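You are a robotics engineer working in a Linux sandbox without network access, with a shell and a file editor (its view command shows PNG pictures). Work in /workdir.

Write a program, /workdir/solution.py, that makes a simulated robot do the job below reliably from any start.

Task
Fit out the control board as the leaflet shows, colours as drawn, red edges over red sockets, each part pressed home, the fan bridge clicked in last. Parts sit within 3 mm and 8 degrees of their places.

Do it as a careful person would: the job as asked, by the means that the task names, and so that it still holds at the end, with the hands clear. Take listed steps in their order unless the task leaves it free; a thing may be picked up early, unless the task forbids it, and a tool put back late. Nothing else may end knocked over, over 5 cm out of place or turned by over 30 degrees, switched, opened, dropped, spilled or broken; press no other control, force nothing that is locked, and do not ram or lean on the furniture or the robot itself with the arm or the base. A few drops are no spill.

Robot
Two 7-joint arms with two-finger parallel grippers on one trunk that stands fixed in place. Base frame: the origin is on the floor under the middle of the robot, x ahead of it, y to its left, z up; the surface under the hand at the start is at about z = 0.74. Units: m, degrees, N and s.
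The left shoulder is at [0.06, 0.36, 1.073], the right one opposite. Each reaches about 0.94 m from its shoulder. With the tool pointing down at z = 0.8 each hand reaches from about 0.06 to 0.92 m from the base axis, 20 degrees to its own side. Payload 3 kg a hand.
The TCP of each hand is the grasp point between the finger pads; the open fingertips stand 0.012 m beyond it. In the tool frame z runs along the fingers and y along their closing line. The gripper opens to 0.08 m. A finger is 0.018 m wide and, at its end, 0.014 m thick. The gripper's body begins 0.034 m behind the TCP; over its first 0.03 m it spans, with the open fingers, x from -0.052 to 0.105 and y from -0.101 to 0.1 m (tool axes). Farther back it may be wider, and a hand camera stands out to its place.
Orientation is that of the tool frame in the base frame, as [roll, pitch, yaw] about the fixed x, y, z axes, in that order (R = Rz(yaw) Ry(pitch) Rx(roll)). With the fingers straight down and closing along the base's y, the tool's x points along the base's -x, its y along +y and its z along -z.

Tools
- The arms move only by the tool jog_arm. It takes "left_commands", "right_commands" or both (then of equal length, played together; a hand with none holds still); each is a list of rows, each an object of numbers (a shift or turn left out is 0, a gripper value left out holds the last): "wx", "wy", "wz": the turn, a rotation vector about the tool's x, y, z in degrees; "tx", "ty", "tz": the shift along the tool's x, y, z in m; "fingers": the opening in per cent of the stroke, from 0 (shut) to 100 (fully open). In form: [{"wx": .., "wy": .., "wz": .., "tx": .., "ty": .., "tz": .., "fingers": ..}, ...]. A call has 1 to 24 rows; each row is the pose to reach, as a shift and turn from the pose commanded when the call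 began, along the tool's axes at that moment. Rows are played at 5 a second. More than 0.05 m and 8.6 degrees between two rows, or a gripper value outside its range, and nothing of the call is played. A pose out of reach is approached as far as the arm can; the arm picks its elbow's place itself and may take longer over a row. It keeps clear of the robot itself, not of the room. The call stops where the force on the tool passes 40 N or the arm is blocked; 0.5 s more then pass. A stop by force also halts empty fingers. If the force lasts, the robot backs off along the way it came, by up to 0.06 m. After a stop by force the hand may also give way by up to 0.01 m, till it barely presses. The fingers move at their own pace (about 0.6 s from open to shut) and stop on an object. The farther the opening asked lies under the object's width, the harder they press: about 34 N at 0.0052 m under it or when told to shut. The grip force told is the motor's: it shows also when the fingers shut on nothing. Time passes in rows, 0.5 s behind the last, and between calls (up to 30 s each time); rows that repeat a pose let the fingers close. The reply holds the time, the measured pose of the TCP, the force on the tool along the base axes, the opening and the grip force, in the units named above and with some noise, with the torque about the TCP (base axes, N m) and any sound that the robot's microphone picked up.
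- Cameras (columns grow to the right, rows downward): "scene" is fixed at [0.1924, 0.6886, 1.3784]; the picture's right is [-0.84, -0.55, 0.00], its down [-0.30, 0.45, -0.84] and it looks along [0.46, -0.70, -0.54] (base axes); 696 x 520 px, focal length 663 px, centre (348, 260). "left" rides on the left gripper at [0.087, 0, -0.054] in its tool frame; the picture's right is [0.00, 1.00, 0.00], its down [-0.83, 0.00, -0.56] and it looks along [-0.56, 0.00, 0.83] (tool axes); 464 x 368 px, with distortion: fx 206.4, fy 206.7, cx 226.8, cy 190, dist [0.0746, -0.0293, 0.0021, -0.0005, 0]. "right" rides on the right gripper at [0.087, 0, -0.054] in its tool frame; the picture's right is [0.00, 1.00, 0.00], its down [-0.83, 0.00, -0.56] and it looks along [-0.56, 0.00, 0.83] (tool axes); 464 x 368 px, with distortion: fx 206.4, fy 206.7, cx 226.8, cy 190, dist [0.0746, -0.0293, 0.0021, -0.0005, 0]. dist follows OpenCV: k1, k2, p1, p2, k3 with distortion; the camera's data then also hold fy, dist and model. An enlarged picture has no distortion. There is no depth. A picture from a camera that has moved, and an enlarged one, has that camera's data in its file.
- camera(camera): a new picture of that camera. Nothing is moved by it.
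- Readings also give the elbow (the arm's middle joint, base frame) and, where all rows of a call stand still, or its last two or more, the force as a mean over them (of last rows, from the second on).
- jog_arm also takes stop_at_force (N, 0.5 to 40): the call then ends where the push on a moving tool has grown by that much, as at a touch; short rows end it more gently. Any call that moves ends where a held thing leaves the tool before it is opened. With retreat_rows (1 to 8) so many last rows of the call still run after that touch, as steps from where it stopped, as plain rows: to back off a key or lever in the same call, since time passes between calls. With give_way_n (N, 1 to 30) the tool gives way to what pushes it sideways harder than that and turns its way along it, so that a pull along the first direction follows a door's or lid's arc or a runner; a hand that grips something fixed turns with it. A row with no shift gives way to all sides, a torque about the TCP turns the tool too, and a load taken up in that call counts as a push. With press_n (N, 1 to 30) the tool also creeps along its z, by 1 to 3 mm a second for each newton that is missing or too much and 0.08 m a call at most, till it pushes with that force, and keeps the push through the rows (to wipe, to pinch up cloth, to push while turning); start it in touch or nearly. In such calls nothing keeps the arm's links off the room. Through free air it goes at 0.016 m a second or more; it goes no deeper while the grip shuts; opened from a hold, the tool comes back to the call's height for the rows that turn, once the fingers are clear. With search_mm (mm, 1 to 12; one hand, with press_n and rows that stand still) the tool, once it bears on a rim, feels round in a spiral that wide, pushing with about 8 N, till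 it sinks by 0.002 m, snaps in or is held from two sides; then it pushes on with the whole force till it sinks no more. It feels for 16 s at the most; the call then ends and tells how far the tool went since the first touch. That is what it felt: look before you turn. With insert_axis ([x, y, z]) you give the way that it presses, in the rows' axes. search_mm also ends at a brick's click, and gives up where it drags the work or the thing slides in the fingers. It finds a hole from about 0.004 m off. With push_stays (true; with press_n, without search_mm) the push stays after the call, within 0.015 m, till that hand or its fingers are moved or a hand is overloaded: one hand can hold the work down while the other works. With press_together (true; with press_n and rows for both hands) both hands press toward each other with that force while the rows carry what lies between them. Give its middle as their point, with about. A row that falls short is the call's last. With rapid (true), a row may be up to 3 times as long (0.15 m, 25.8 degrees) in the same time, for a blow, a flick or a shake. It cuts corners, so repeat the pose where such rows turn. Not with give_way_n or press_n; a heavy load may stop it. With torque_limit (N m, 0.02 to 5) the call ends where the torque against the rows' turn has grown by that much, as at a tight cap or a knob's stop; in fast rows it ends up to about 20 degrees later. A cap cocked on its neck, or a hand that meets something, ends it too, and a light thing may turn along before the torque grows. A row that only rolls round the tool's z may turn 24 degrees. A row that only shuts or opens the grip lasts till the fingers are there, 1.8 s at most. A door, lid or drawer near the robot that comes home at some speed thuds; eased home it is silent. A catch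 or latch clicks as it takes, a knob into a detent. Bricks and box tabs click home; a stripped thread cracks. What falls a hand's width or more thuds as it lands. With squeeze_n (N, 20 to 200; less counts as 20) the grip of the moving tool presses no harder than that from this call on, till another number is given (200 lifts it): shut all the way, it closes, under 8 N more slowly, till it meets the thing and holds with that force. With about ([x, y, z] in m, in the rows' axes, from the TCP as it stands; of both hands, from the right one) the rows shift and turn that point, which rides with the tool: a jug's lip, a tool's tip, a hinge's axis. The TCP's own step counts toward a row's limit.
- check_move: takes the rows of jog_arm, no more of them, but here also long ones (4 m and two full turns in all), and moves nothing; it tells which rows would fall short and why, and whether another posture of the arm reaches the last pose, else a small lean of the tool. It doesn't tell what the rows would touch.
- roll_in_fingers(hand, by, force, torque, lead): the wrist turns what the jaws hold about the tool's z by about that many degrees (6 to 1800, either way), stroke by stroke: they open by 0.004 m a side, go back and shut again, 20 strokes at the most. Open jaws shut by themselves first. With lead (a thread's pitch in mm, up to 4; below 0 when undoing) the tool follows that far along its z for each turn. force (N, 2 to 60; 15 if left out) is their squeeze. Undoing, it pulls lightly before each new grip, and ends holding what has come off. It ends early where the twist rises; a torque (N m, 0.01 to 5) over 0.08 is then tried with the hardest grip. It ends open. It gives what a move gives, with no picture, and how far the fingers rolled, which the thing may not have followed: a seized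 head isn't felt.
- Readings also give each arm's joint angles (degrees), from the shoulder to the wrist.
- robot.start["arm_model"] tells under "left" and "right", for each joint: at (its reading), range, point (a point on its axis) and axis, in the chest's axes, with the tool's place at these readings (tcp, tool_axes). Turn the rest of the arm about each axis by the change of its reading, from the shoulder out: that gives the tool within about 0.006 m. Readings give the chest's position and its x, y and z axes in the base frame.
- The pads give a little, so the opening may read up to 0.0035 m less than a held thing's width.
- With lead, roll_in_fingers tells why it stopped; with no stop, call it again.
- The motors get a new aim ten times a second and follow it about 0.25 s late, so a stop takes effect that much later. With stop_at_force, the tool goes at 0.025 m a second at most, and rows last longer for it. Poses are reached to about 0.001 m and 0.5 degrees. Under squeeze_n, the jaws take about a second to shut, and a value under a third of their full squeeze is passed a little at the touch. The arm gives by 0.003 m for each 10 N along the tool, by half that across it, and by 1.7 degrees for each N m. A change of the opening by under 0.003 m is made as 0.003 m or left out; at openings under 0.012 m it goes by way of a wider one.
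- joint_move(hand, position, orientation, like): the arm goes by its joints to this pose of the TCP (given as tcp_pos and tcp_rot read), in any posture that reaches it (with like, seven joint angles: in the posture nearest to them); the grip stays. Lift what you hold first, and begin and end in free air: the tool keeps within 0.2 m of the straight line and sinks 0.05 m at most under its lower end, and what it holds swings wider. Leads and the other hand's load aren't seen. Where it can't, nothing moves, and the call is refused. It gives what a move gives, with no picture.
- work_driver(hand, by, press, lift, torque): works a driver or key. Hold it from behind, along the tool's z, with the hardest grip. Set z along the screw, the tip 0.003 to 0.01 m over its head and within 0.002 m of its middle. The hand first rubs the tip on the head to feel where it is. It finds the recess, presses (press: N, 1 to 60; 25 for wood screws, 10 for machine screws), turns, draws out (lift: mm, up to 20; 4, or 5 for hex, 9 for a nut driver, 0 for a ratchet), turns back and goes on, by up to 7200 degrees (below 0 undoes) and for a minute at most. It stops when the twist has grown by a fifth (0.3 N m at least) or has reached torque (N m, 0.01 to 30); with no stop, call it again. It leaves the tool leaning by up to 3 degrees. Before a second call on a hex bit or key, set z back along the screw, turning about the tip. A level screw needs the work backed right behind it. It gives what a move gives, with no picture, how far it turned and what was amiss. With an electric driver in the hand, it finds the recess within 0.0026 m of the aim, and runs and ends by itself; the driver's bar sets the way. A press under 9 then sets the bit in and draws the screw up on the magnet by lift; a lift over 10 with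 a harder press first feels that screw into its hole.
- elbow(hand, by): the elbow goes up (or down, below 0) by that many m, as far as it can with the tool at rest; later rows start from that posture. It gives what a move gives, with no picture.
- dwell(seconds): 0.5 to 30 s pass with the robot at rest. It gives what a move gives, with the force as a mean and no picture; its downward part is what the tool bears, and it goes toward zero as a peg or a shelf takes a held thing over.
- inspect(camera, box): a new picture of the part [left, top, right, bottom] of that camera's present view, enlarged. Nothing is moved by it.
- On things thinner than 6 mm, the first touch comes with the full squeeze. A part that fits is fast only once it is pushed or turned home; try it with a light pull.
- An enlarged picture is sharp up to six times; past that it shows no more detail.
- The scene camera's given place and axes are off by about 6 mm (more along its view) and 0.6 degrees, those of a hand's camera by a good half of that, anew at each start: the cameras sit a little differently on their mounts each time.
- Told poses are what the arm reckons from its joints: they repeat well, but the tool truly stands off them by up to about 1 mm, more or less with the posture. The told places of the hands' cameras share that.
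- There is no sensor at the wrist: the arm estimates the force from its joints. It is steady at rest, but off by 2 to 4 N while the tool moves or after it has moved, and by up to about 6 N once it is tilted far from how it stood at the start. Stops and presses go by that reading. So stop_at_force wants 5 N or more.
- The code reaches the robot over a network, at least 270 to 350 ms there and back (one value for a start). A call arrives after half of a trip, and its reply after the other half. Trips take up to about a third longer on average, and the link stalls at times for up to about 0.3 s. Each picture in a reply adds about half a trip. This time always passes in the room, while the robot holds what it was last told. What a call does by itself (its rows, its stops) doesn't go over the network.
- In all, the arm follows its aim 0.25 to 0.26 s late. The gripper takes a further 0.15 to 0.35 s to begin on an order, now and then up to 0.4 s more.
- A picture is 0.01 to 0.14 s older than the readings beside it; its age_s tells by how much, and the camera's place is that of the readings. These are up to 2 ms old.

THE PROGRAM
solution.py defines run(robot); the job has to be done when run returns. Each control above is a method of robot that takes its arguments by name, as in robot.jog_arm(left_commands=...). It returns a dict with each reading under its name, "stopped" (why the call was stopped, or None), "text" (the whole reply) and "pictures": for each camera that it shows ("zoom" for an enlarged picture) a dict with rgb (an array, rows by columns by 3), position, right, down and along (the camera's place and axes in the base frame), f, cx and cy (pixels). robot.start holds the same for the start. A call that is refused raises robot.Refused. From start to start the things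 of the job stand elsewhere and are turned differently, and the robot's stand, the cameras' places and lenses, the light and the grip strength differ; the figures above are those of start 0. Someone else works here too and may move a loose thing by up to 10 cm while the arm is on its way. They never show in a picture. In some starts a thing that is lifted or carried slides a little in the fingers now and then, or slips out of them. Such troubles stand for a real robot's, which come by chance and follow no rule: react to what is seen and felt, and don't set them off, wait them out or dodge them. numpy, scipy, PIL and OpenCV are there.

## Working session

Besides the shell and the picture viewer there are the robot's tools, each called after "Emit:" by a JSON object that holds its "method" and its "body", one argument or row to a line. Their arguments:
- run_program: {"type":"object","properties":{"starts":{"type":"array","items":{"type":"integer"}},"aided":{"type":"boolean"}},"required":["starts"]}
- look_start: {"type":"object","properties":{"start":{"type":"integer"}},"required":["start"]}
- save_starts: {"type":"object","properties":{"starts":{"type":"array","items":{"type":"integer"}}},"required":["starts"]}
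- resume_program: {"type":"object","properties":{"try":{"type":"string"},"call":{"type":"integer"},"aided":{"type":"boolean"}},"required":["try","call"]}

Start 0 reads:
time: 0.0
left_tcp_pos: [0.6257, 0.1564, 1.0001]
left_tcp_rot: [180.0, 0.0, -179.9]
left_contact_force: [0.0, 0.0, 0.0]
left_ft_torque: [0.0, 0.0, 0.0]
left_width: 0.0801
left_grip_force: 0.1
left_joint angles: [15.5, 13.2, 4.5, 112.1, -1.3, 54.8, 20.8]
left_elbow: [0.205, 0.3131, 1.362]
right_tcp_pos: [0.583, -0.2548, 1.0359]
right_tcp_rot: [-180.0, 0.0, -180.0]
right_contact_force: [0.0, 0.0, 0.0]
right_ft_torque: [0.0, 0.0, 0.0]
right_width: 0.0801
right_grip_force: 0.0
right_joint angles: [6.8, -0.3, 4.6, 124.3, 0.0, 56.0, 11.3]
right_elbow: [0.139, -0.3439, 1.3889]
chest position: [-0.0001, -0.0001, 1.0728]
chest axes: [[1.0, 0.0004, 0.0], [-0.0004, 1.0, 0.0], [0.0, 0.0, 1.0]]
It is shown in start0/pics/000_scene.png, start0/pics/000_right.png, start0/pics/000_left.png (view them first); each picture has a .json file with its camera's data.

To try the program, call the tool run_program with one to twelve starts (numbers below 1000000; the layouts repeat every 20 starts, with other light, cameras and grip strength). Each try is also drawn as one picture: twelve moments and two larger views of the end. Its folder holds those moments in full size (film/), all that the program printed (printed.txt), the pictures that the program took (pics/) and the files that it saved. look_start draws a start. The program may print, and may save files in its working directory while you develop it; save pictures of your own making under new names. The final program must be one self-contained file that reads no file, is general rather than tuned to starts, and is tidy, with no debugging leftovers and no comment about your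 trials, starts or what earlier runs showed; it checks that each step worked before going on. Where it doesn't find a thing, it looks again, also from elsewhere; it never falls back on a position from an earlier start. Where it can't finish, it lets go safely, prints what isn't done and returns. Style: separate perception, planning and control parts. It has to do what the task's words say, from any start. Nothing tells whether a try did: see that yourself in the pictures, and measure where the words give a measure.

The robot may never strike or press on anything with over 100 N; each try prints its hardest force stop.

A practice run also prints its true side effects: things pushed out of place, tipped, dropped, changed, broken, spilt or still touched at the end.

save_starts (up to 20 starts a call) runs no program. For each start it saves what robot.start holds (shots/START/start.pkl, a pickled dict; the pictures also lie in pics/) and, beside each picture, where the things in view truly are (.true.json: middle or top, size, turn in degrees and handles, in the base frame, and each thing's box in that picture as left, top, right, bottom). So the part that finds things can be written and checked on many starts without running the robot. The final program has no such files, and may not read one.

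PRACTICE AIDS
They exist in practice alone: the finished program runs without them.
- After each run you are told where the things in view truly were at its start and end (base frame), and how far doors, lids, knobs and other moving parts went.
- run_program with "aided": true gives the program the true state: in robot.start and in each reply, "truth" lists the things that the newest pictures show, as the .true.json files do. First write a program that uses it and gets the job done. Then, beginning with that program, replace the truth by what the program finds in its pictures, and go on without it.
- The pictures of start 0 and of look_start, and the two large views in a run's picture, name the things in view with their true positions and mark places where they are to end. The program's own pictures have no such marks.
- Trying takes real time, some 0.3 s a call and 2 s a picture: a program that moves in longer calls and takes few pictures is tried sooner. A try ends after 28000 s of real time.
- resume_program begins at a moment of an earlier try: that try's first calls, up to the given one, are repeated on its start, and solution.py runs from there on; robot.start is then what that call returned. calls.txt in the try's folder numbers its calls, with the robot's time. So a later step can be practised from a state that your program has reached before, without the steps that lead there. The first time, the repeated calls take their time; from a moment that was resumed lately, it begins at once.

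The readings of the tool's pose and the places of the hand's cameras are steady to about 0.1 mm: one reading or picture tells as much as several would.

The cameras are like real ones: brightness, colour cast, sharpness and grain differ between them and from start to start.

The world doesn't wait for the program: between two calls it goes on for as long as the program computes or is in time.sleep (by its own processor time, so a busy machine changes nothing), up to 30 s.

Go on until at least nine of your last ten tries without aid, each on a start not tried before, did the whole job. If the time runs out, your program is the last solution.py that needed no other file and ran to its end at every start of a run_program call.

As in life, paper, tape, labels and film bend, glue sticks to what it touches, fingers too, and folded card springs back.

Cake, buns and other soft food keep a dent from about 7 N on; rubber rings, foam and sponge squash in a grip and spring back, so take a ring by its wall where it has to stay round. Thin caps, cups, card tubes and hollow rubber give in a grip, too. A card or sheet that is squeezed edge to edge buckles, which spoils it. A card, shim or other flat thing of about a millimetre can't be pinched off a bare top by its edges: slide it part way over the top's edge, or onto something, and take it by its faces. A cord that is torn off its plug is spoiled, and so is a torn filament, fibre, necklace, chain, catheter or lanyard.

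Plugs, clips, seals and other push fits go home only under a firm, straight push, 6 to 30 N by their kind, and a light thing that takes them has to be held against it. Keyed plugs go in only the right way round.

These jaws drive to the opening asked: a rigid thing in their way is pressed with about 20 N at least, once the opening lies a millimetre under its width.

```bash
cd /workdir; ls -laR . | head -50; for f in start0/pics/*.json; do echo $f; cat $f; echo; done; nproc; free -g; python3 -c "import cv2, scipy, numpy; print(cv2.__version__, scipy.__version__, numpy.__version__)"; pip list 2>/dev/null
```

```text
.:
total 16
drwxr-xr-x  4 agent agent 4096 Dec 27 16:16 .
drwxr-xr-x 22 root  root  4096 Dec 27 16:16 ..
drwxr-xr-x  2 agent agent 4096 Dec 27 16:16 pics
drwxr-xr-x  3 agent agent 4096 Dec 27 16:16 start0

./pics:
total 8
drwxr-xr-x 2 agent agent 4096 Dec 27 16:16 .
drwxr-xr-x 4 agent agent 4096 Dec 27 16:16 ..

./start0:
total 12
drwxr-xr-x 3 agent agent 4096 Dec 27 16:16 .
drwxr-xr-x 4 agent agent 4096 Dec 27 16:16 ..
drwxr-xr-x 2 agent agent 4096 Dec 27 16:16 pics

./start0/pics:
total 996
drwxr-xr-x 2 agent agent   4096 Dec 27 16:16 .
drwxr-xr-x 3 agent agent   4096 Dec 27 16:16 ..
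-rw-r--r-- 1 agent agent    272 Jan  1  1970 000_left.json
-rw-r--r-- 1 agent agent 274449 Jan  1  1970 000_left.png
-rw-r--r-- 1 agent agent    276 Jan  1  1970 000_right.json
-rw-r--r-- 1 agent agent 238072 Jan  1  1970 000_right.png
-rw-r--r-- 1 agent agent    199 Jan  1  1970 000_scene.json
-rw-r--r-- 1 agent agent 477988 Jan  1  1970 000_scene.png
start0/pics/000_left.json
{"position": [0.539, 0.1547, 1.0539], "right": [-0.001, 1.0, 0.0009], "down": [0.8277, 0.0003, 0.5611], "along": [0.5611, 0.0013, -0.8277], "f": 206.4, "cx": 226.8, "cy": 190.0, "fy": 206.7, "dist": [0.0746, -0.0293, 0.0021, -0.0005, 0], "model": "radial", "age_s": 0.106}
start0/pics/000_right.json
{"position": [0.4957, -0.2562, 1.0893], "right": [-0.0002, 1.0, 0.0013], "down": [0.8272, -0.0006, 0.5618], "along": [0.5618, 0.0011, -0.8272], "f": 206.4, "cx": 226.8, "cy": 190.0, "fy": 206.7, "dist": [0.0746, -0.0293, 0.0021, -0.0005, 0], "model": "radial", "age_s": 0.127}
start0/pics/000_scene.json
{"position": [0.1924, 0.6886, 1.3784], "right": [-0.8363, -0.5483, 0.0], "down": [-0.2956, 0.4508, -0.8423], "along": [0.4618, -0.7044, -0.5391], "f": 663.4, "cx": 348.0, "cy": 260.0, "age_s": 0.122}
2
               total        used        free      shared  buff/cache   available
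Mem:               3           0           3           0           0           3
Swap:              0           0           0
4.12.0 1.16.1 2.3.5
```

View /workdir/start0/pics/000_scene.png

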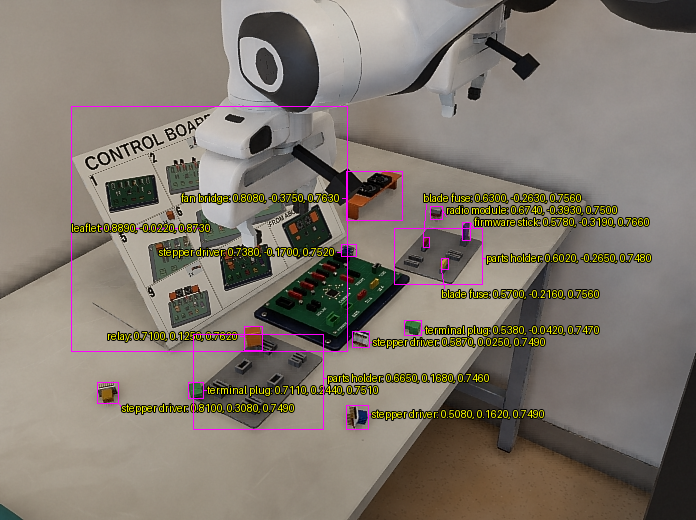

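View /workdir/start0/pics/000_right.png

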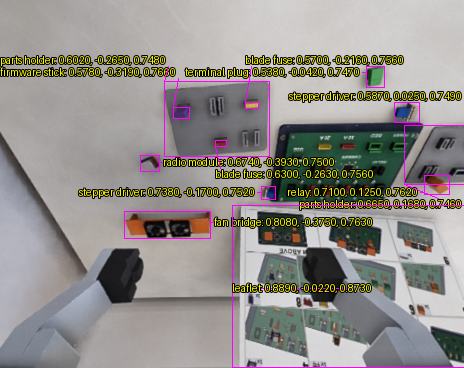

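View /workdir/start0/pics/000_left.png

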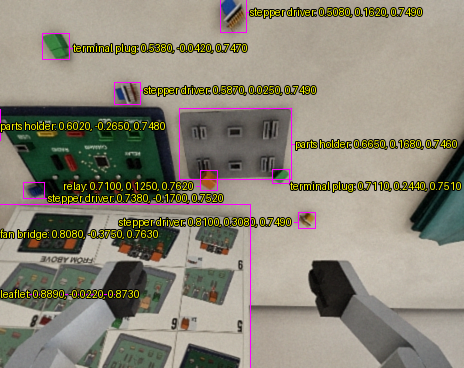

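Emit:
{"method": "save_starts", "body": {
  "starts": [0,1,2,3,4,5,6,7,8,9,10,11,12,13,14,15,16,17,18,19]
}}

```text
shots/0: start.pkl, pics/000_scene.true.json, pics/000_right.true.json, pics/000_left.true.json
shots/1: start.pkl, pics/000_scene.true.json, pics/000_right.true.json, pics/000_left.true.json
shots/2: start.pkl, pics/000_scene.true.json, pics/000_right.true.json, pics/000_left.true.json
shots/3: start.pkl, pics/000_scene.true.json, pics/000_right.true.json, pics/000_left.true.json
shots/4: start.pkl, pics/000_scene.true.json, pics/000_right.true.json, pics/000_left.true.json
shots/5: start.pkl, pics/000_scene.true.json, pics/000_right.true.json, pics/000_left.true.json
shots/6: start.pkl, pics/000_scene.true.json, pics/000_right.true.json, pics/000_left.true.json
shots/7: start.pkl, pics/000_scene.true.json, pics/000_right.true.json, pics/000_left.true.json
shots/8: start.pkl, pics/000_scene.true.json, pics/000_right.true.json, pics/000_left.true.json
shots/9: start.pkl, pics/000_scene.true.json, pics/000_right.true.json, pics/000_left.true.json
shots/10: start.pkl, pics/000_scene.true.json, pics/000_right.true.json, pics/000_left.true.json
shots/11: start.pkl, pics/000_scene.true.json, pics/000_right.true.json, pics/000_left.true.json
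shots/12: start.pkl, pics/000_scene.true.json, pics/000_right.true.json, pics/000_left.true.json
shots/13: start.pkl, pics/000_scene.true.json, pics/000_right.true.json, pics/000_left.true.json
shots/14: start.pkl, pics/000_scene.true.json, pics/000_right.true.json, pics/000_left.true.json
shots/15: start.pkl, pics/000_scene.true.json, pics/000_right.true.json, pics/000_left.true.json
shots/16: start.pkl, pics/000_scene.true.json, pics/000_right.true.json, pics/000_left.true.json
shots/17: start.pkl, pics/000_scene.true.json, pics/000_right.true.json, pics/000_left.true.json
shots/18: start.pkl, pics/000_scene.true.json, pics/000_right.true.json, pics/000_left.true.json
shots/19: start.pkl, pics/000_scene.true.json, pics/000_right.true.json, pics/000_left.true.json
```

```bash
cd /workdir; ls -R shots/0; cat shots/0/pics/000_scene.true.json; echo; python3 -c "
import pickle
d=pickle.load(open('shots/0/start.pkl','rb'))
for k,v in d.items():
    if k=='pictures':
        for c,p in v.items(): print(c,{a:(b if a!='rgb' else b.shape) for a,b in p.items()})
    else: print(k,repr(v))
"
```

```text
shots/0:
pics
start.pkl

shots/0/pics:
000_left.json
000_left.png
000_left.true.json
000_right.json
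000_right.png
000_right.true.json
000_scene.json
000_scene.png
000_scene.true.json
{"time_s": 0.0, "things": [{"name": "stepper driver", "centre": [0.81, 0.308, 0.749], "size": [0.019, 0.023, 0.024], "yaw": 140.0, "tilt": 106, "foot_top_z": [0.736, 0.761], "box": [97, 382, 118, 403]}, {"name": "terminal plug", "centre": [0.711, 0.244, 0.751], "size": [0.016, 0.014, 0.022], "yaw": 55.0, "tilt": 90, "foot_top_z": [0.744, 0.758], "box": [188, 382, 203, 398]}, {"name": "relay", "centre": [0.71, 0.125, 0.762], "size": [0.022, 0.016, 0.032], "yaw": -131.0, "tilt": 0, "foot_top_z": [0.746, 0.778], "box": [244, 326, 262, 350]}, {"name": "stepper driver", "centre": [0.508, 0.162, 0.749], "size": [0.019, 0.023, 0.024], "yaw": -142.0, "tilt": 106, "foot_top_z": [0.736, 0.761], "box": [346, 405, 368, 429]}, {"name": "terminal plug", "centre": [0.538, -0.042, 0.747], "size": [0.016, 0.014, 0.022], "yaw": -77.0, "tilt": 90, "foot_top_z": [0.74, 0.754], "box": [404, 320, 421, 335]}, {"name": "stepper driver", "centre": [0.587, 0.025, 0.749], "size": [0.019, 0.023, 0.024], "yaw": -85.0, "tilt": 106, "foot_top_z": [0.736, 0.761], "box": [352, 331, 369, 347]}, {"name": "blade fuse", "centre": [0.57, -0.216, 0.756], "size": [0.019, 0.005, 0.019], "yaw": -86.0, "tilt": 0, "foot_top_z": [0.746, 0.765], "box": [441, 258, 448, 269]}, {"name": "stepper driver", "centre": [0.738, -0.17, 0.752], "size": [0.019, 0.023, 0.024], "yaw": -94.0, "tilt": 59, "foot_top_z": [0.738, 0.766], "box": [341, 244, 356, 256]}, {"name": "firmware stick", "centre": [0.578, -0.319, 0.766], "size": [0.017, 0.008, 0.041], "yaw": -86.0, "tilt": 0, "foot_top_z": [0.746, 0.787], "box": [462, 222, 470, 240]}, {"name": "radio module", "centre": [0.674, -0.393, 0.75], "size": [0.026, 0.023, 0.02], "yaw": -67.0, "tilt": 0, "foot_top_z":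 [0.74, 0.759], "box": [430, 206, 442, 219]}, {"name": "blade fuse", "centre": [0.63, -0.263, 0.756], "size": [0.019, 0.005, 0.019], "yaw": -86.0, "tilt": 0, "foot_top_z": [0.746, 0.765], "box": [423, 237, 429, 247]}, {"name": "fan bridge", "centre": [0.808, -0.375, 0.763], "size": [0.168, 0.042, 0.046], "yaw": -89.0, "tilt": 0, "foot_top_z": [0.74, 0.786], "box": [346, 171, 402, 220]}, {"name": "parts holder", "centre": [0.665, 0.168, 0.746], "size": [0.16, 0.11, 0.013], "yaw": -88.0, "tilt": 0, "foot_top_z": [0.74, 0.753], "box": [193, 334, 323, 429]}, {"name": "parts holder", "centre": [0.602, -0.265, 0.748], "size": [0.16, 0.11, 0.017], "yaw": -86.0, "tilt": 0, "foot_top_z": [0.74, 0.757], "box": [394, 228, 482, 284]}, {"name": "leaflet", "centre": [0.889, -0.022, 0.873], "size": [0.42, 0.193, 0.265], "yaw": -95.0, "tilt": 0, "foot_top_z": [0.74, 1.005], "box": [71, 106, 347, 351]}]}
stopped None
text 'time: 0.0\nleft_tcp_pos: [0.6257, 0.1564, 1.0001]\nleft_tcp_rot: [180.0, 0.0, -179.9]\nleft_contact_force: [0.0, 0.0, 0.0]\nleft_ft_torque: [0.0, 0.0, 0.0]\nleft_width: 0.0801\nleft_grip_force: 0.1\nleft_joint angles: [15.5, 13.2, 4.5, 112.1, -1.3, 54.8, 20.8]\nleft_elbow: [0.205, 0.3131, 1.362]\nright_tcp_pos: [0.583, -0.2548, 1.0359]\nright_tcp_rot: [-180.0, 0.0, -180.0]\nright_contact_force: [0.0, 0.0, 0.0]\nright_ft_torque: [0.0, 0.0, 0.0]\nright_width: 0.0801\nright_grip_force: 0.0\nright_joint angles: [6.8, -0.3, 4.6, 124.3, 0.0, 56.0, 11.3]\nright_elbow: [0.139, -0.3439, 1.3889]\nchest position: [-0.0001, -0.0001, 1.0728]\nchest axes: [[1.0, 0.0004, 0.0], [-0.0004, 1.0, 0.0], [0.0, 0.0, 1.0]]'
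time 0.0
left_tcp_pos [0.6257, 0.1564, 1.0001]
left_tcp_rot [180.0, 0.0, -179.9]
left_contact_force [0.0, 0.0, 0.0]
left_ft_torque [0.0, 0.0, 0.0]
left_width 0.0801
left_grip_force 0.1
left_joint angles [15.5, 13.2, 4.5, 112.1, -1.3, 54.8, 20.8]
left_elbow [0.205, 0.3131, 1.362]
right_tcp_pos [0.583, -0.2548, 1.0359]
right_tcp_rot [-180.0, 0.0, -180.0]
right_contact_force [0.0, 0.0, 0.0]
right_ft_torque [0.0, 0.0, 0.0]
right_width 0.0801
right_grip_force 0.0
right_joint angles [6.8, -0.3, 4.6, 124.3, 0.0, 56.0, 11.3]
right_elbow [0.139, -0.3439, 1.3889]
chest position [-0.0001, -0.0001, 1.0728]
chest axes [[1.0, 0.0004, 0.0], [-0.0004, 1.0, 0.0], [0.0, 0.0, 1.0]]
scene {'position': array([0.1924, 0.6886, 1.3784]), 'right': array([-0.8363, -0.5483,  0.    ]), 'down': array([-0.2956,  0.4508, -0.8423]), 'along': array([ 0.4618, -0.7044, -0.5391]), 'f': 663.4, 'cx': 348.0, 'cy': 260.0, 'age_s': 0.122, 'rgb': (520, 696, 3)}
right {'position': array([ 0.4957, -0.2562,  1.0893]), 'right': array([-2.0e-04,  1.0e+00,  1.3e-03]), 'down': array([ 8.272e-01, -6.000e-04,  5.618e-01]), 'along': array([ 0.5618,  0.0011, -0.8272]), 'f': 206.4, 'cx': 226.8, 'cy': 190.0, 'fy': 206.7, 'dist': array([ 0.0746, -0.0293,  0.0021, -0.0005,  0.    ]), 'model': 'radial', 'age_s': 0.127, 'rgb': (368, 464, 3)}
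left {'position': array([0.539 , 0.1547, 1.0539]), 'right': array([-1.e-03,  1.e+00,  9.e-04]), 'down': array([8.277e-01, 3.000e-04, 5.611e-01]), 'along': array([ 0.5611,  0.0013, -0.8277]), 'f': 206.4, 'cx': 226.8, 'cy': 190.0, 'fy': 206.7, 'dist': array([ 0.0746, -0.0293,  0.0021, -0.0005,  0.    ]), 'model': 'radial', 'age_s': 0.106, 'rgb': (368, 464, 3)}
arm_model {'left': {'at': [15.54, 13.23, 4.51, 112.09, -1.25, 54.77, 20.76], 'range': [[-164.0, 164.0], [-99.0, 99.0], [-164.0, 164.0], [6.0, 174.0], [-164.0, 164.0], [-33.0, 179.0], [-209.0, 119.0]], 'point': [[0.06, 0.36, 0.0], [0.06, 0.36, 0.0], [0.1297, 0.3406, 0.3076], [0.2051, 0.3129, 0.2888], [0.5436, 0.1871, 0.1343], [0.5436, 0.1871, 0.1343], [0.6258, 0.1561, 0.0272]], 'axis': [[0.0, 0.0, -1.0], [0.268, 0.9634, 0.0], [-0.2206, 0.0614, -0.9734], [0.341, 0.9399, -0.018], [-0.7638, 0.2881, 0.5776], [0.3529, 0.9357, -0.0002], [0.0008, -0.0001, 1.0]], 'slides': [False, False, False, False, False, False, False], 'tcp': [0.6258, 0.1561, -0.0728], 'tool_axes': [[-1.0, -0.0017, 0.0008], [-0.0017, 1.0, 0.0002], [-0.0008, 0.0001, -1.0]]}, 'right': {'at': [6.76, -0.28, 4.58, 124.3, 0.02, 55.97, 11.3], 'range': [[-164.0, 164.0], [-99.0, 99.0], [-164.0, 164.0], [6.0, 174.0], [-164.0, 164.0], [-33.0, 179.0], [-209.0, 119.0]], 'point': [[0.06, -0.36, 0.0], [0.06, -0.36, 0.0], [0.0585, -0.3602, 0.316], [0.1394, -0.344, 0.3164], [0.4967, -0.2724, 0.1699], [0.4967, -0.2724, 0.1699], [0.583, -0.2551, 0.0629]], 'axis': [[0.0, 0.0, 1.0], [-0.1178, 0.993, 0.0], [-0.0049, -0.0006, 1.0], [-0.1966, 0.9805, -0.0004], [0.8127, 0.1627, -0.5595], [-0.1964, 0.9805, 0.0], [0.0002, 0.0, -1.0]], 'slides': [False, False, False, False, False, False, False], 'tcp': [0.583, -0.2551, -0.0371], 'tool_axes': [[-1.0, -0.0004, -0.0002], [-0.0004, 1.0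, 0.0], [0.0002, 0.0, -1.0]]}}
```

View /workdir/shots/0/pics/000_scene.png

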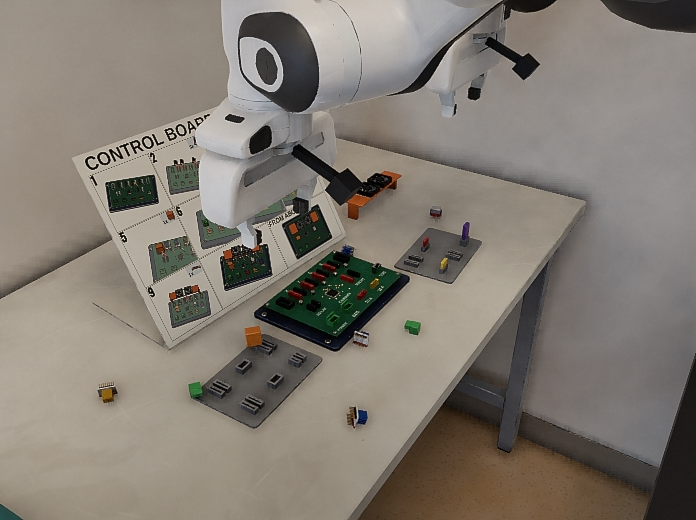

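```bash
cd /workdir; mkdir -p dev v; python3 -c "
import json,glob
for s in range(20):
    T={}
    for c in ['scene','left','right']:
        for t in json.load(open(f'shots/{s}/pics/000_{c}.true.json'))['things']:
            T[(t['name'],tuple(t['centre']))]=t
    print('==',s)
    for k in sorted(T):
        t=T[k]; print('  ',t['name'][:14].ljust(14),t['centre'],t['yaw'],t['tilt'],t['foot_top_z'], {a:b for a,b in t.items() if a not in ('name','centre','yaw','tilt','size','box','foot_top_z')} or '')
" | head -150
python3 -c "
from PIL import Image
for g in range(0,20,4):
    W=Image.new('RGB',(696*2,520*2))
    for i in range(4):
        W.paste(Image.open(f'shots/{g+i}/pics/000_scene.png'),((i%2)*696,(i//2)*520))
    W.save(f'v/sc{g}.png')
"
```

```text
== 0
   blade fuse     [0.57, -0.216, 0.756] -86.0 0 [0.746, 0.765] 
   blade fuse     [0.63, -0.263, 0.756] -86.0 0 [0.746, 0.765] 
   fan bridge     [0.808, -0.375, 0.763] -89.0 0 [0.74, 0.786] 
   firmware stick [0.578, -0.319, 0.766] -86.0 0 [0.746, 0.787] 
   leaflet        [0.889, -0.022, 0.873] -95.0 0 [0.74, 1.005] 
   parts holder   [0.602, -0.265, 0.748] -86.0 0 [0.74, 0.757] 
   parts holder   [0.665, 0.168, 0.746] -88.0 0 [0.74, 0.753] 
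   radio module   [0.674, -0.393, 0.75] -67.0 0 [0.74, 0.759] 
   relay          [0.71, 0.125, 0.762] -131.0 0 [0.746, 0.778] 
   stepper driver [0.508, 0.162, 0.749] -142.0 106 [0.736, 0.761] 
   stepper driver [0.587, 0.025, 0.749] -85.0 106 [0.736, 0.761] 
   stepper driver [0.738, -0.17, 0.752] -94.0 59 [0.738, 0.766] 
   stepper driver [0.81, 0.308, 0.749] 140.0 106 [0.736, 0.761] 
   terminal plug  [0.538, -0.042, 0.747] -77.0 90 [0.74, 0.754] 
   terminal plug  [0.711, 0.244, 0.751] 55.0 90 [0.744, 0.758] 
== 1
   blade fuse     [0.369, -0.25, 0.756] -67.0 0 [0.746, 0.765] 
   blade fuse     [0.441, -0.275, 0.756] -67.0 0 [0.746, 0.765] 
   fan bridge     [0.746, -0.241, 0.763] 159.0 0 [0.74, 0.786] 
   firmware stick [0.411, -0.345, 0.766] -67.0 0 [0.746, 0.787] 
   leaflet        [0.779, 0.061, 0.873] -89.0 0 [0.74, 1.005] 
   parts holder   [0.416, -0.286, 0.748] -67.0 0 [0.74, 0.757] 
   parts holder   [0.503, 0.202, 0.746] -94.0 0 [0.74, 0.753] 
   radio module   [0.46, -0.338, 0.754] -67.0 0 [0.744, 0.763] 
   relay          [0.689, 0.341, 0.748] 33.0 90 [0.74, 0.756] 
   stepper driver [0.334, 0.055, 0.749] 124.0 106 [0.736, 0.761] 
   stepper driver [0.409, -0.136, 0.749] -156.0 106 [0.736, 0.761] 
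   stepper driver [0.475, 0.177, 0.753] 169.0 106 [0.74, 0.765] 
   stepper driver [0.641, 0.104, 0.749] -106.0 106 [0.736, 0.761] 
   terminal plug  [0.417, -0.044, 0.747] -38.0 90 [0.74, 0.754] 
   terminal plug  [0.618, 0.159, 0.747] -36.0 90 [0.74, 0.754] 
== 2
   blade fuse     [0.55, -0.359, 0.756] -118.0 0 [0.746, 0.765] 
   blade fuse     [0.575, -0.431, 0.756] -118.0 0 [0.746, 0.765] 
   fan bridge     [0.762, -0.45, 0.763] 82.0 0 [0.74, 0.786] 
   firmware stick [0.502, -0.45, 0.766] -118.0 0 [0.746, 0.787] 
   leaflet        [0.903, -0.117, 0.873] -87.0 0 [0.74, 1.005] 
   parts holder   [0.551, -0.418, 0.748] -118.0 0 [0.74, 0.757] 
   parts holder   [0.615, 0.085, 0.746] -90.0 0 [0.74, 0.753] 
   radio module   [0.604, -0.029, 0.753] -132.0 24 [0.739, 0.767] 
   relay          [0.472, -0.133, 0.748] 44.0 90 [0.74, 0.756] 
   stepper driver [0.474, 0.074, 0.749] -102.0 106 [0.736, 0.761] 
   stepper driver [0.565, -0.474, 0.753] 130.0 106 [0.74, 0.765] 
   stepper driver [0.738, 0.04, 0.749] -114.0 106 [0.736, 0.761] 
   stepper driver [0.762, -0.16, 0.749] -42.0 106 [0.736, 0.761] 
   terminal plug  [0.717, 0.179, 0.747] -19.0 90 [0.74, 0.754] 
   terminal plug  [0.765, 0.158, 0.747] 42.0 90 [0.74, 0.754] 
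== 3
   blade fuse     [0.583, -0.283, 0.756] -96.0 0 [0.746, 0.765] 
   blade fuse     [0.634, -0.34, 0.756] -96.0 0 [0.746, 0.765] 
   fan bridge     [0.727, -0.413, 0.763] 82.0 0 [0.74, 0.786] 
   firmware stick [0.573, -0.386, 0.766] -96.0 0 [0.746, 0.787] 
   leaflet        [0.886, 0.039, 0.873] -89.0 0 [0.74, 1.005] 
   parts holder   [0.606, -0.337, 0.748] -96.0 0 [0.74, 0.757] 
   parts holder   [0.615, 0.185, 0.746] -90.0 0 [0.74, 0.753] 
   radio module   [0.583, -0.46, 0.75] 64.0 0 [0.74, 0.759] 
   relay          [0.468, -0.074, 0.748] 85.0 90 [0.74, 0.756] 
   stepper driver [0.468, -0.025, 0.749] 62.0 106 [0.736, 0.761] 
   stepper driver [0.49, -0.377, 0.749] -49.0 106 [0.736, 0.761] 
   stepper driver [0.72, -0.076, 0.752] 0.0 63 [0.738, 0.766] 
   stepper driver [0.745, 0.242, 0.749] -51.0 106 [0.736, 0.761] 
   terminal plug  [0.482, -0.118, 0.747] 91.0 90 [0.74, 0.754] 
   terminal plug  [0.746, 0.06, 0.747] 68.0 90 [0.74, 0.754] 
== 4
   blade fuse     [0.333, -0.25, 0.756] -80.0 0 [0.746, 0.765] 
   blade fuse     [0.397, -0.291, 0.756] -80.0 0 [0.746, 0.765] 
   fan bridge     [0.496, -0.304, 0.763] -94.0 0 [0.74, 0.786] 
   firmware stick [0.35, -0.352, 0.766] -80.0 0 [0.746, 0.787] 
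   leaflet        [0.714, -0.104, 0.873] -90.0 0 [0.74, 1.005] 
   parts holder   [0.369, -0.296, 0.748] -80.0 0 [0.74, 0.757] 
   parts holder   [0.465, 0.185, 0.746] -90.0 0 [0.74, 0.753] 
   radio module   [0.376, -0.067, 0.75] 114.0 0 [0.74, 0.759] 
   relay          [0.29, -0.156, 0.748] -21.0 90 [0.74, 0.756] 
   stepper driver [0.274, -0.075, 0.749] -155.0 106 [0.736, 0.761] 
   stepper driver [0.317, 0.094, 0.749] 5.0 106 [0.736, 0.761] 
   stepper driver [0.344, 0.286, 0.749] 100.0 106 [0.736, 0.761] 
   stepper driver [0.369, 0.056, 0.749] -60.0 106 [0.736, 0.761] 
   terminal plug  [0.373, -0.151, 0.747] -54.0 90 [0.74, 0.754] 
   terminal plug  [0.465, 0.081, 0.747] -140.0 90 [0.74, 0.754] 
== 5
   blade fuse     [0.46, -0.192, 0.756] -115.0 0 [0.746, 0.765] 
   blade fuse     [0.488, -0.263, 0.756] -115.0 0 [0.746, 0.765] 
   fan bridge     [0.683, -0.35, 0.763] 140.0 0 [0.74, 0.786] 
   firmware stick [0.416, -0.286, 0.766] -115.0 0 [0.746, 0.787] 
   folded teal t- [0.594, 0.638, 0.769] -89.0 0 [0.756, 0.781] 
   leaflet        [0.83, -0.041, 0.873] -96.0 0 [0.74, 1.005] 
   parts holder   [0.463, -0.251, 0.748] -115.0 0 [0.74, 0.757] 
   parts holder   [0.565, 0.185, 0.746] -90.0 0 [0.74, 0.753] 
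   radio module   [0.681, -0.025, 0.75] -78.0 0 [0.74, 0.759] 
   relay          [0.67, 0.294, 0.748] -7.0 90 [0.74, 0.756] 
   stepper driver [0.387, 0.035, 0.749] 143.0 106 [0.736, 0.761] 
   stepper driver [0.442, 0.191, 0.749] 51.0 106 [0.736, 0.761] 
   stepper driver [0.449, 0.312, 0.749] 159.0 106 [0.736, 0.761] 
   stepper driver [0.509, 0.07, 0.751] 90.0 63 [0.738, 0.765] 
   terminal plug  [0.446, 0.135, 0.747] 81.0 90 [0.74, 0.754] 
   terminal plug  [0.751, 0.215, 0.747] 9.0 90 [0.74, 0.754] 
== 6
   blade fuse     [0.492, -0.354, 0.756] -94.0 0 [0.746, 0.765] 
   blade fuse     [0.545, -0.41, 0.756] -94.0 0 [0.746, 0.765] 
   fan bridge     [0.645, -0.435, 0.763] -100.0 0 [0.74, 0.786] 
   firmware stick [0.485, -0.458, 0.766] -94.0 0 [0.746, 0.787] 
   leaflet        [0.859, -0.097, 0.873] -105.0 0 [0.74, 1.005] 
   parts holder   [0.517, -0.408, 0.748] -94.0 0 [0.74, 0.757] 
   parts holder   [0.533, 0.069, 0.746] -89.0 0 [0.74, 0.753] 
   radio module   [0.399, -0.403, 0.75] -128.0 0 [0.74, 0.759] 
   relay          [0.436, -0.15, 0.748] 91.0 90 [0.74, 0.756] 
   stepper driver [0.417, -0.242, 0.749] -38.0 106 [0.736, 0.761] 
   stepper driver [0.588, 0.158, 0.751] 91.0 116 [0.736, 0.765] 
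   stepper driver [0.655, 0.163, 0.749] 24.0 106 [0.736, 0.761] 
   stepper driver [0.681, -0.125, 0.749] -120.0 106 [0.736, 0.761] 
   terminal plug  [0.467, -0.103, 0.747] -126.0 90 [0.74, 0.754] 
   terminal plug  [0.653, 0.048, 0.747] -28.0 90 [0.74, 0.754] 
== 7
   blade fuse     [0.387, -0.333, 0.756] -90.0 0 [0.746, 0.765] 
   blade fuse     [0.443, -0.385, 0.756] -90.0 0 [0.746, 0.765] 
   fan bridge     [0.541, -0.352, 0.763] 82.0 0 [0.74, 0.786] 
   firmware stick [0.387, -0.437, 0.766] -90.0 0 [0.746, 0.787] 
   leaflet        [0.743, -0.172, 0.873] -77.0 0 [0.74, 1.005] 
   parts holder   [0.415, -0.385, 0.748] -90.0 0 [0.74, 0.757] 
   parts holder   [0.465, 0.085, 0.746] -90.0 0 [0.74, 0.753] 
   radio module   [0.342, -0.258, 0.75] 104.0 0 [0.74, 0.759] 
   relay          [0.325, -0.187, 0.748] -135.0 90 [0.74, 0.756] 
   stepper driver [0.351, -0.092, 0.749] 167.0 106 [0.736, 0.761] 
   stepper driver [0.351, -0.023, 0.749] -101.0 106 [0.736, 0.761] 
   stepper driver [0.476, -0.47, 0.749] 5.0 90 [0.74, 0.759] 
   stepper driver [0.527, 0.196, 0.749] -75.0 106 [0.736, 0.761] 
   terminal plug  [0.384, -0.222, 0.747] -173.0 90 [0.74, 0.754] 
   terminal plug  [0.604, 0.111, 0.747] -56.0 90 [0.74, 0.754] 
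== 8
   blade fuse     [0.401, -0.211, 0.756] -75.0 0 [0.746, 0.765] 
   blade fuse     [0.469, -0.247, 0.756] -75.0 0 [0.746, 0.765] 
   fan bridge     [0.692, -0.382, 0.763] 2.0 0 [0.74, 0.786] 
   firmware stick [0.428, -0.312, 0.766] -75.0 0 [0.746, 0.787] 
   leaflet        [0.805, -0.059, 0.873] -83.0 0 [0.74, 1.005] 
   parts holder   [0.441, -0.254, 0.748] -75.0 0 [0.74, 0.757] 
   parts holder   [0.565, 0.185, 0.746] -90.0 0 [0.74, 0.753] 
   radio module   [0.436, -0.13, 0.75] 163.0 0 [0.74, 0.759] 
   relay          [0.443, -0.015, 0.748] 160.0 90 [0.74, 0.756] 
   stepper driver [0.385, 0.13, 0.749] 4.0 106 [0.736, 0.761] 
   stepper driver [0.462, 0.164, 0.749] 150.0 106 [0.736, 0.761] 
   stepper driver [0.473, 0.04, 0.749] 10.0 106 [0.736, 0.761] 
   stepper driver [0.567, -0.478, 0.749] 165.0 106 [0.736, 0.761] 
   terminal plug  [0.658, 0.158, 0.747] -19.0 90 [0.74, 0.754] 
   terminal plug  [0.709, 0.257, 0.747] -177.0 90 [0.74, 0.754] 
== 9
   blade fuse     [0.63, -0.283, 0.756] -90.0 0 [0.746, 0.765] 
   blade fuse     [0.686, -0.336, 0.756] -90.0 0 [0.746, 0.765] 
   fan bridge     [0.846, -0.269, 0.763] -1.0 0 [0.74, 0.786] 
   firmware stick [0.63, -0.387, 0.766] -90.0 0 [0.746, 0.787] Exception ignored on flushing sys.stdout:
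BrokenPipeError: [Errno 32] Broken pipe
```

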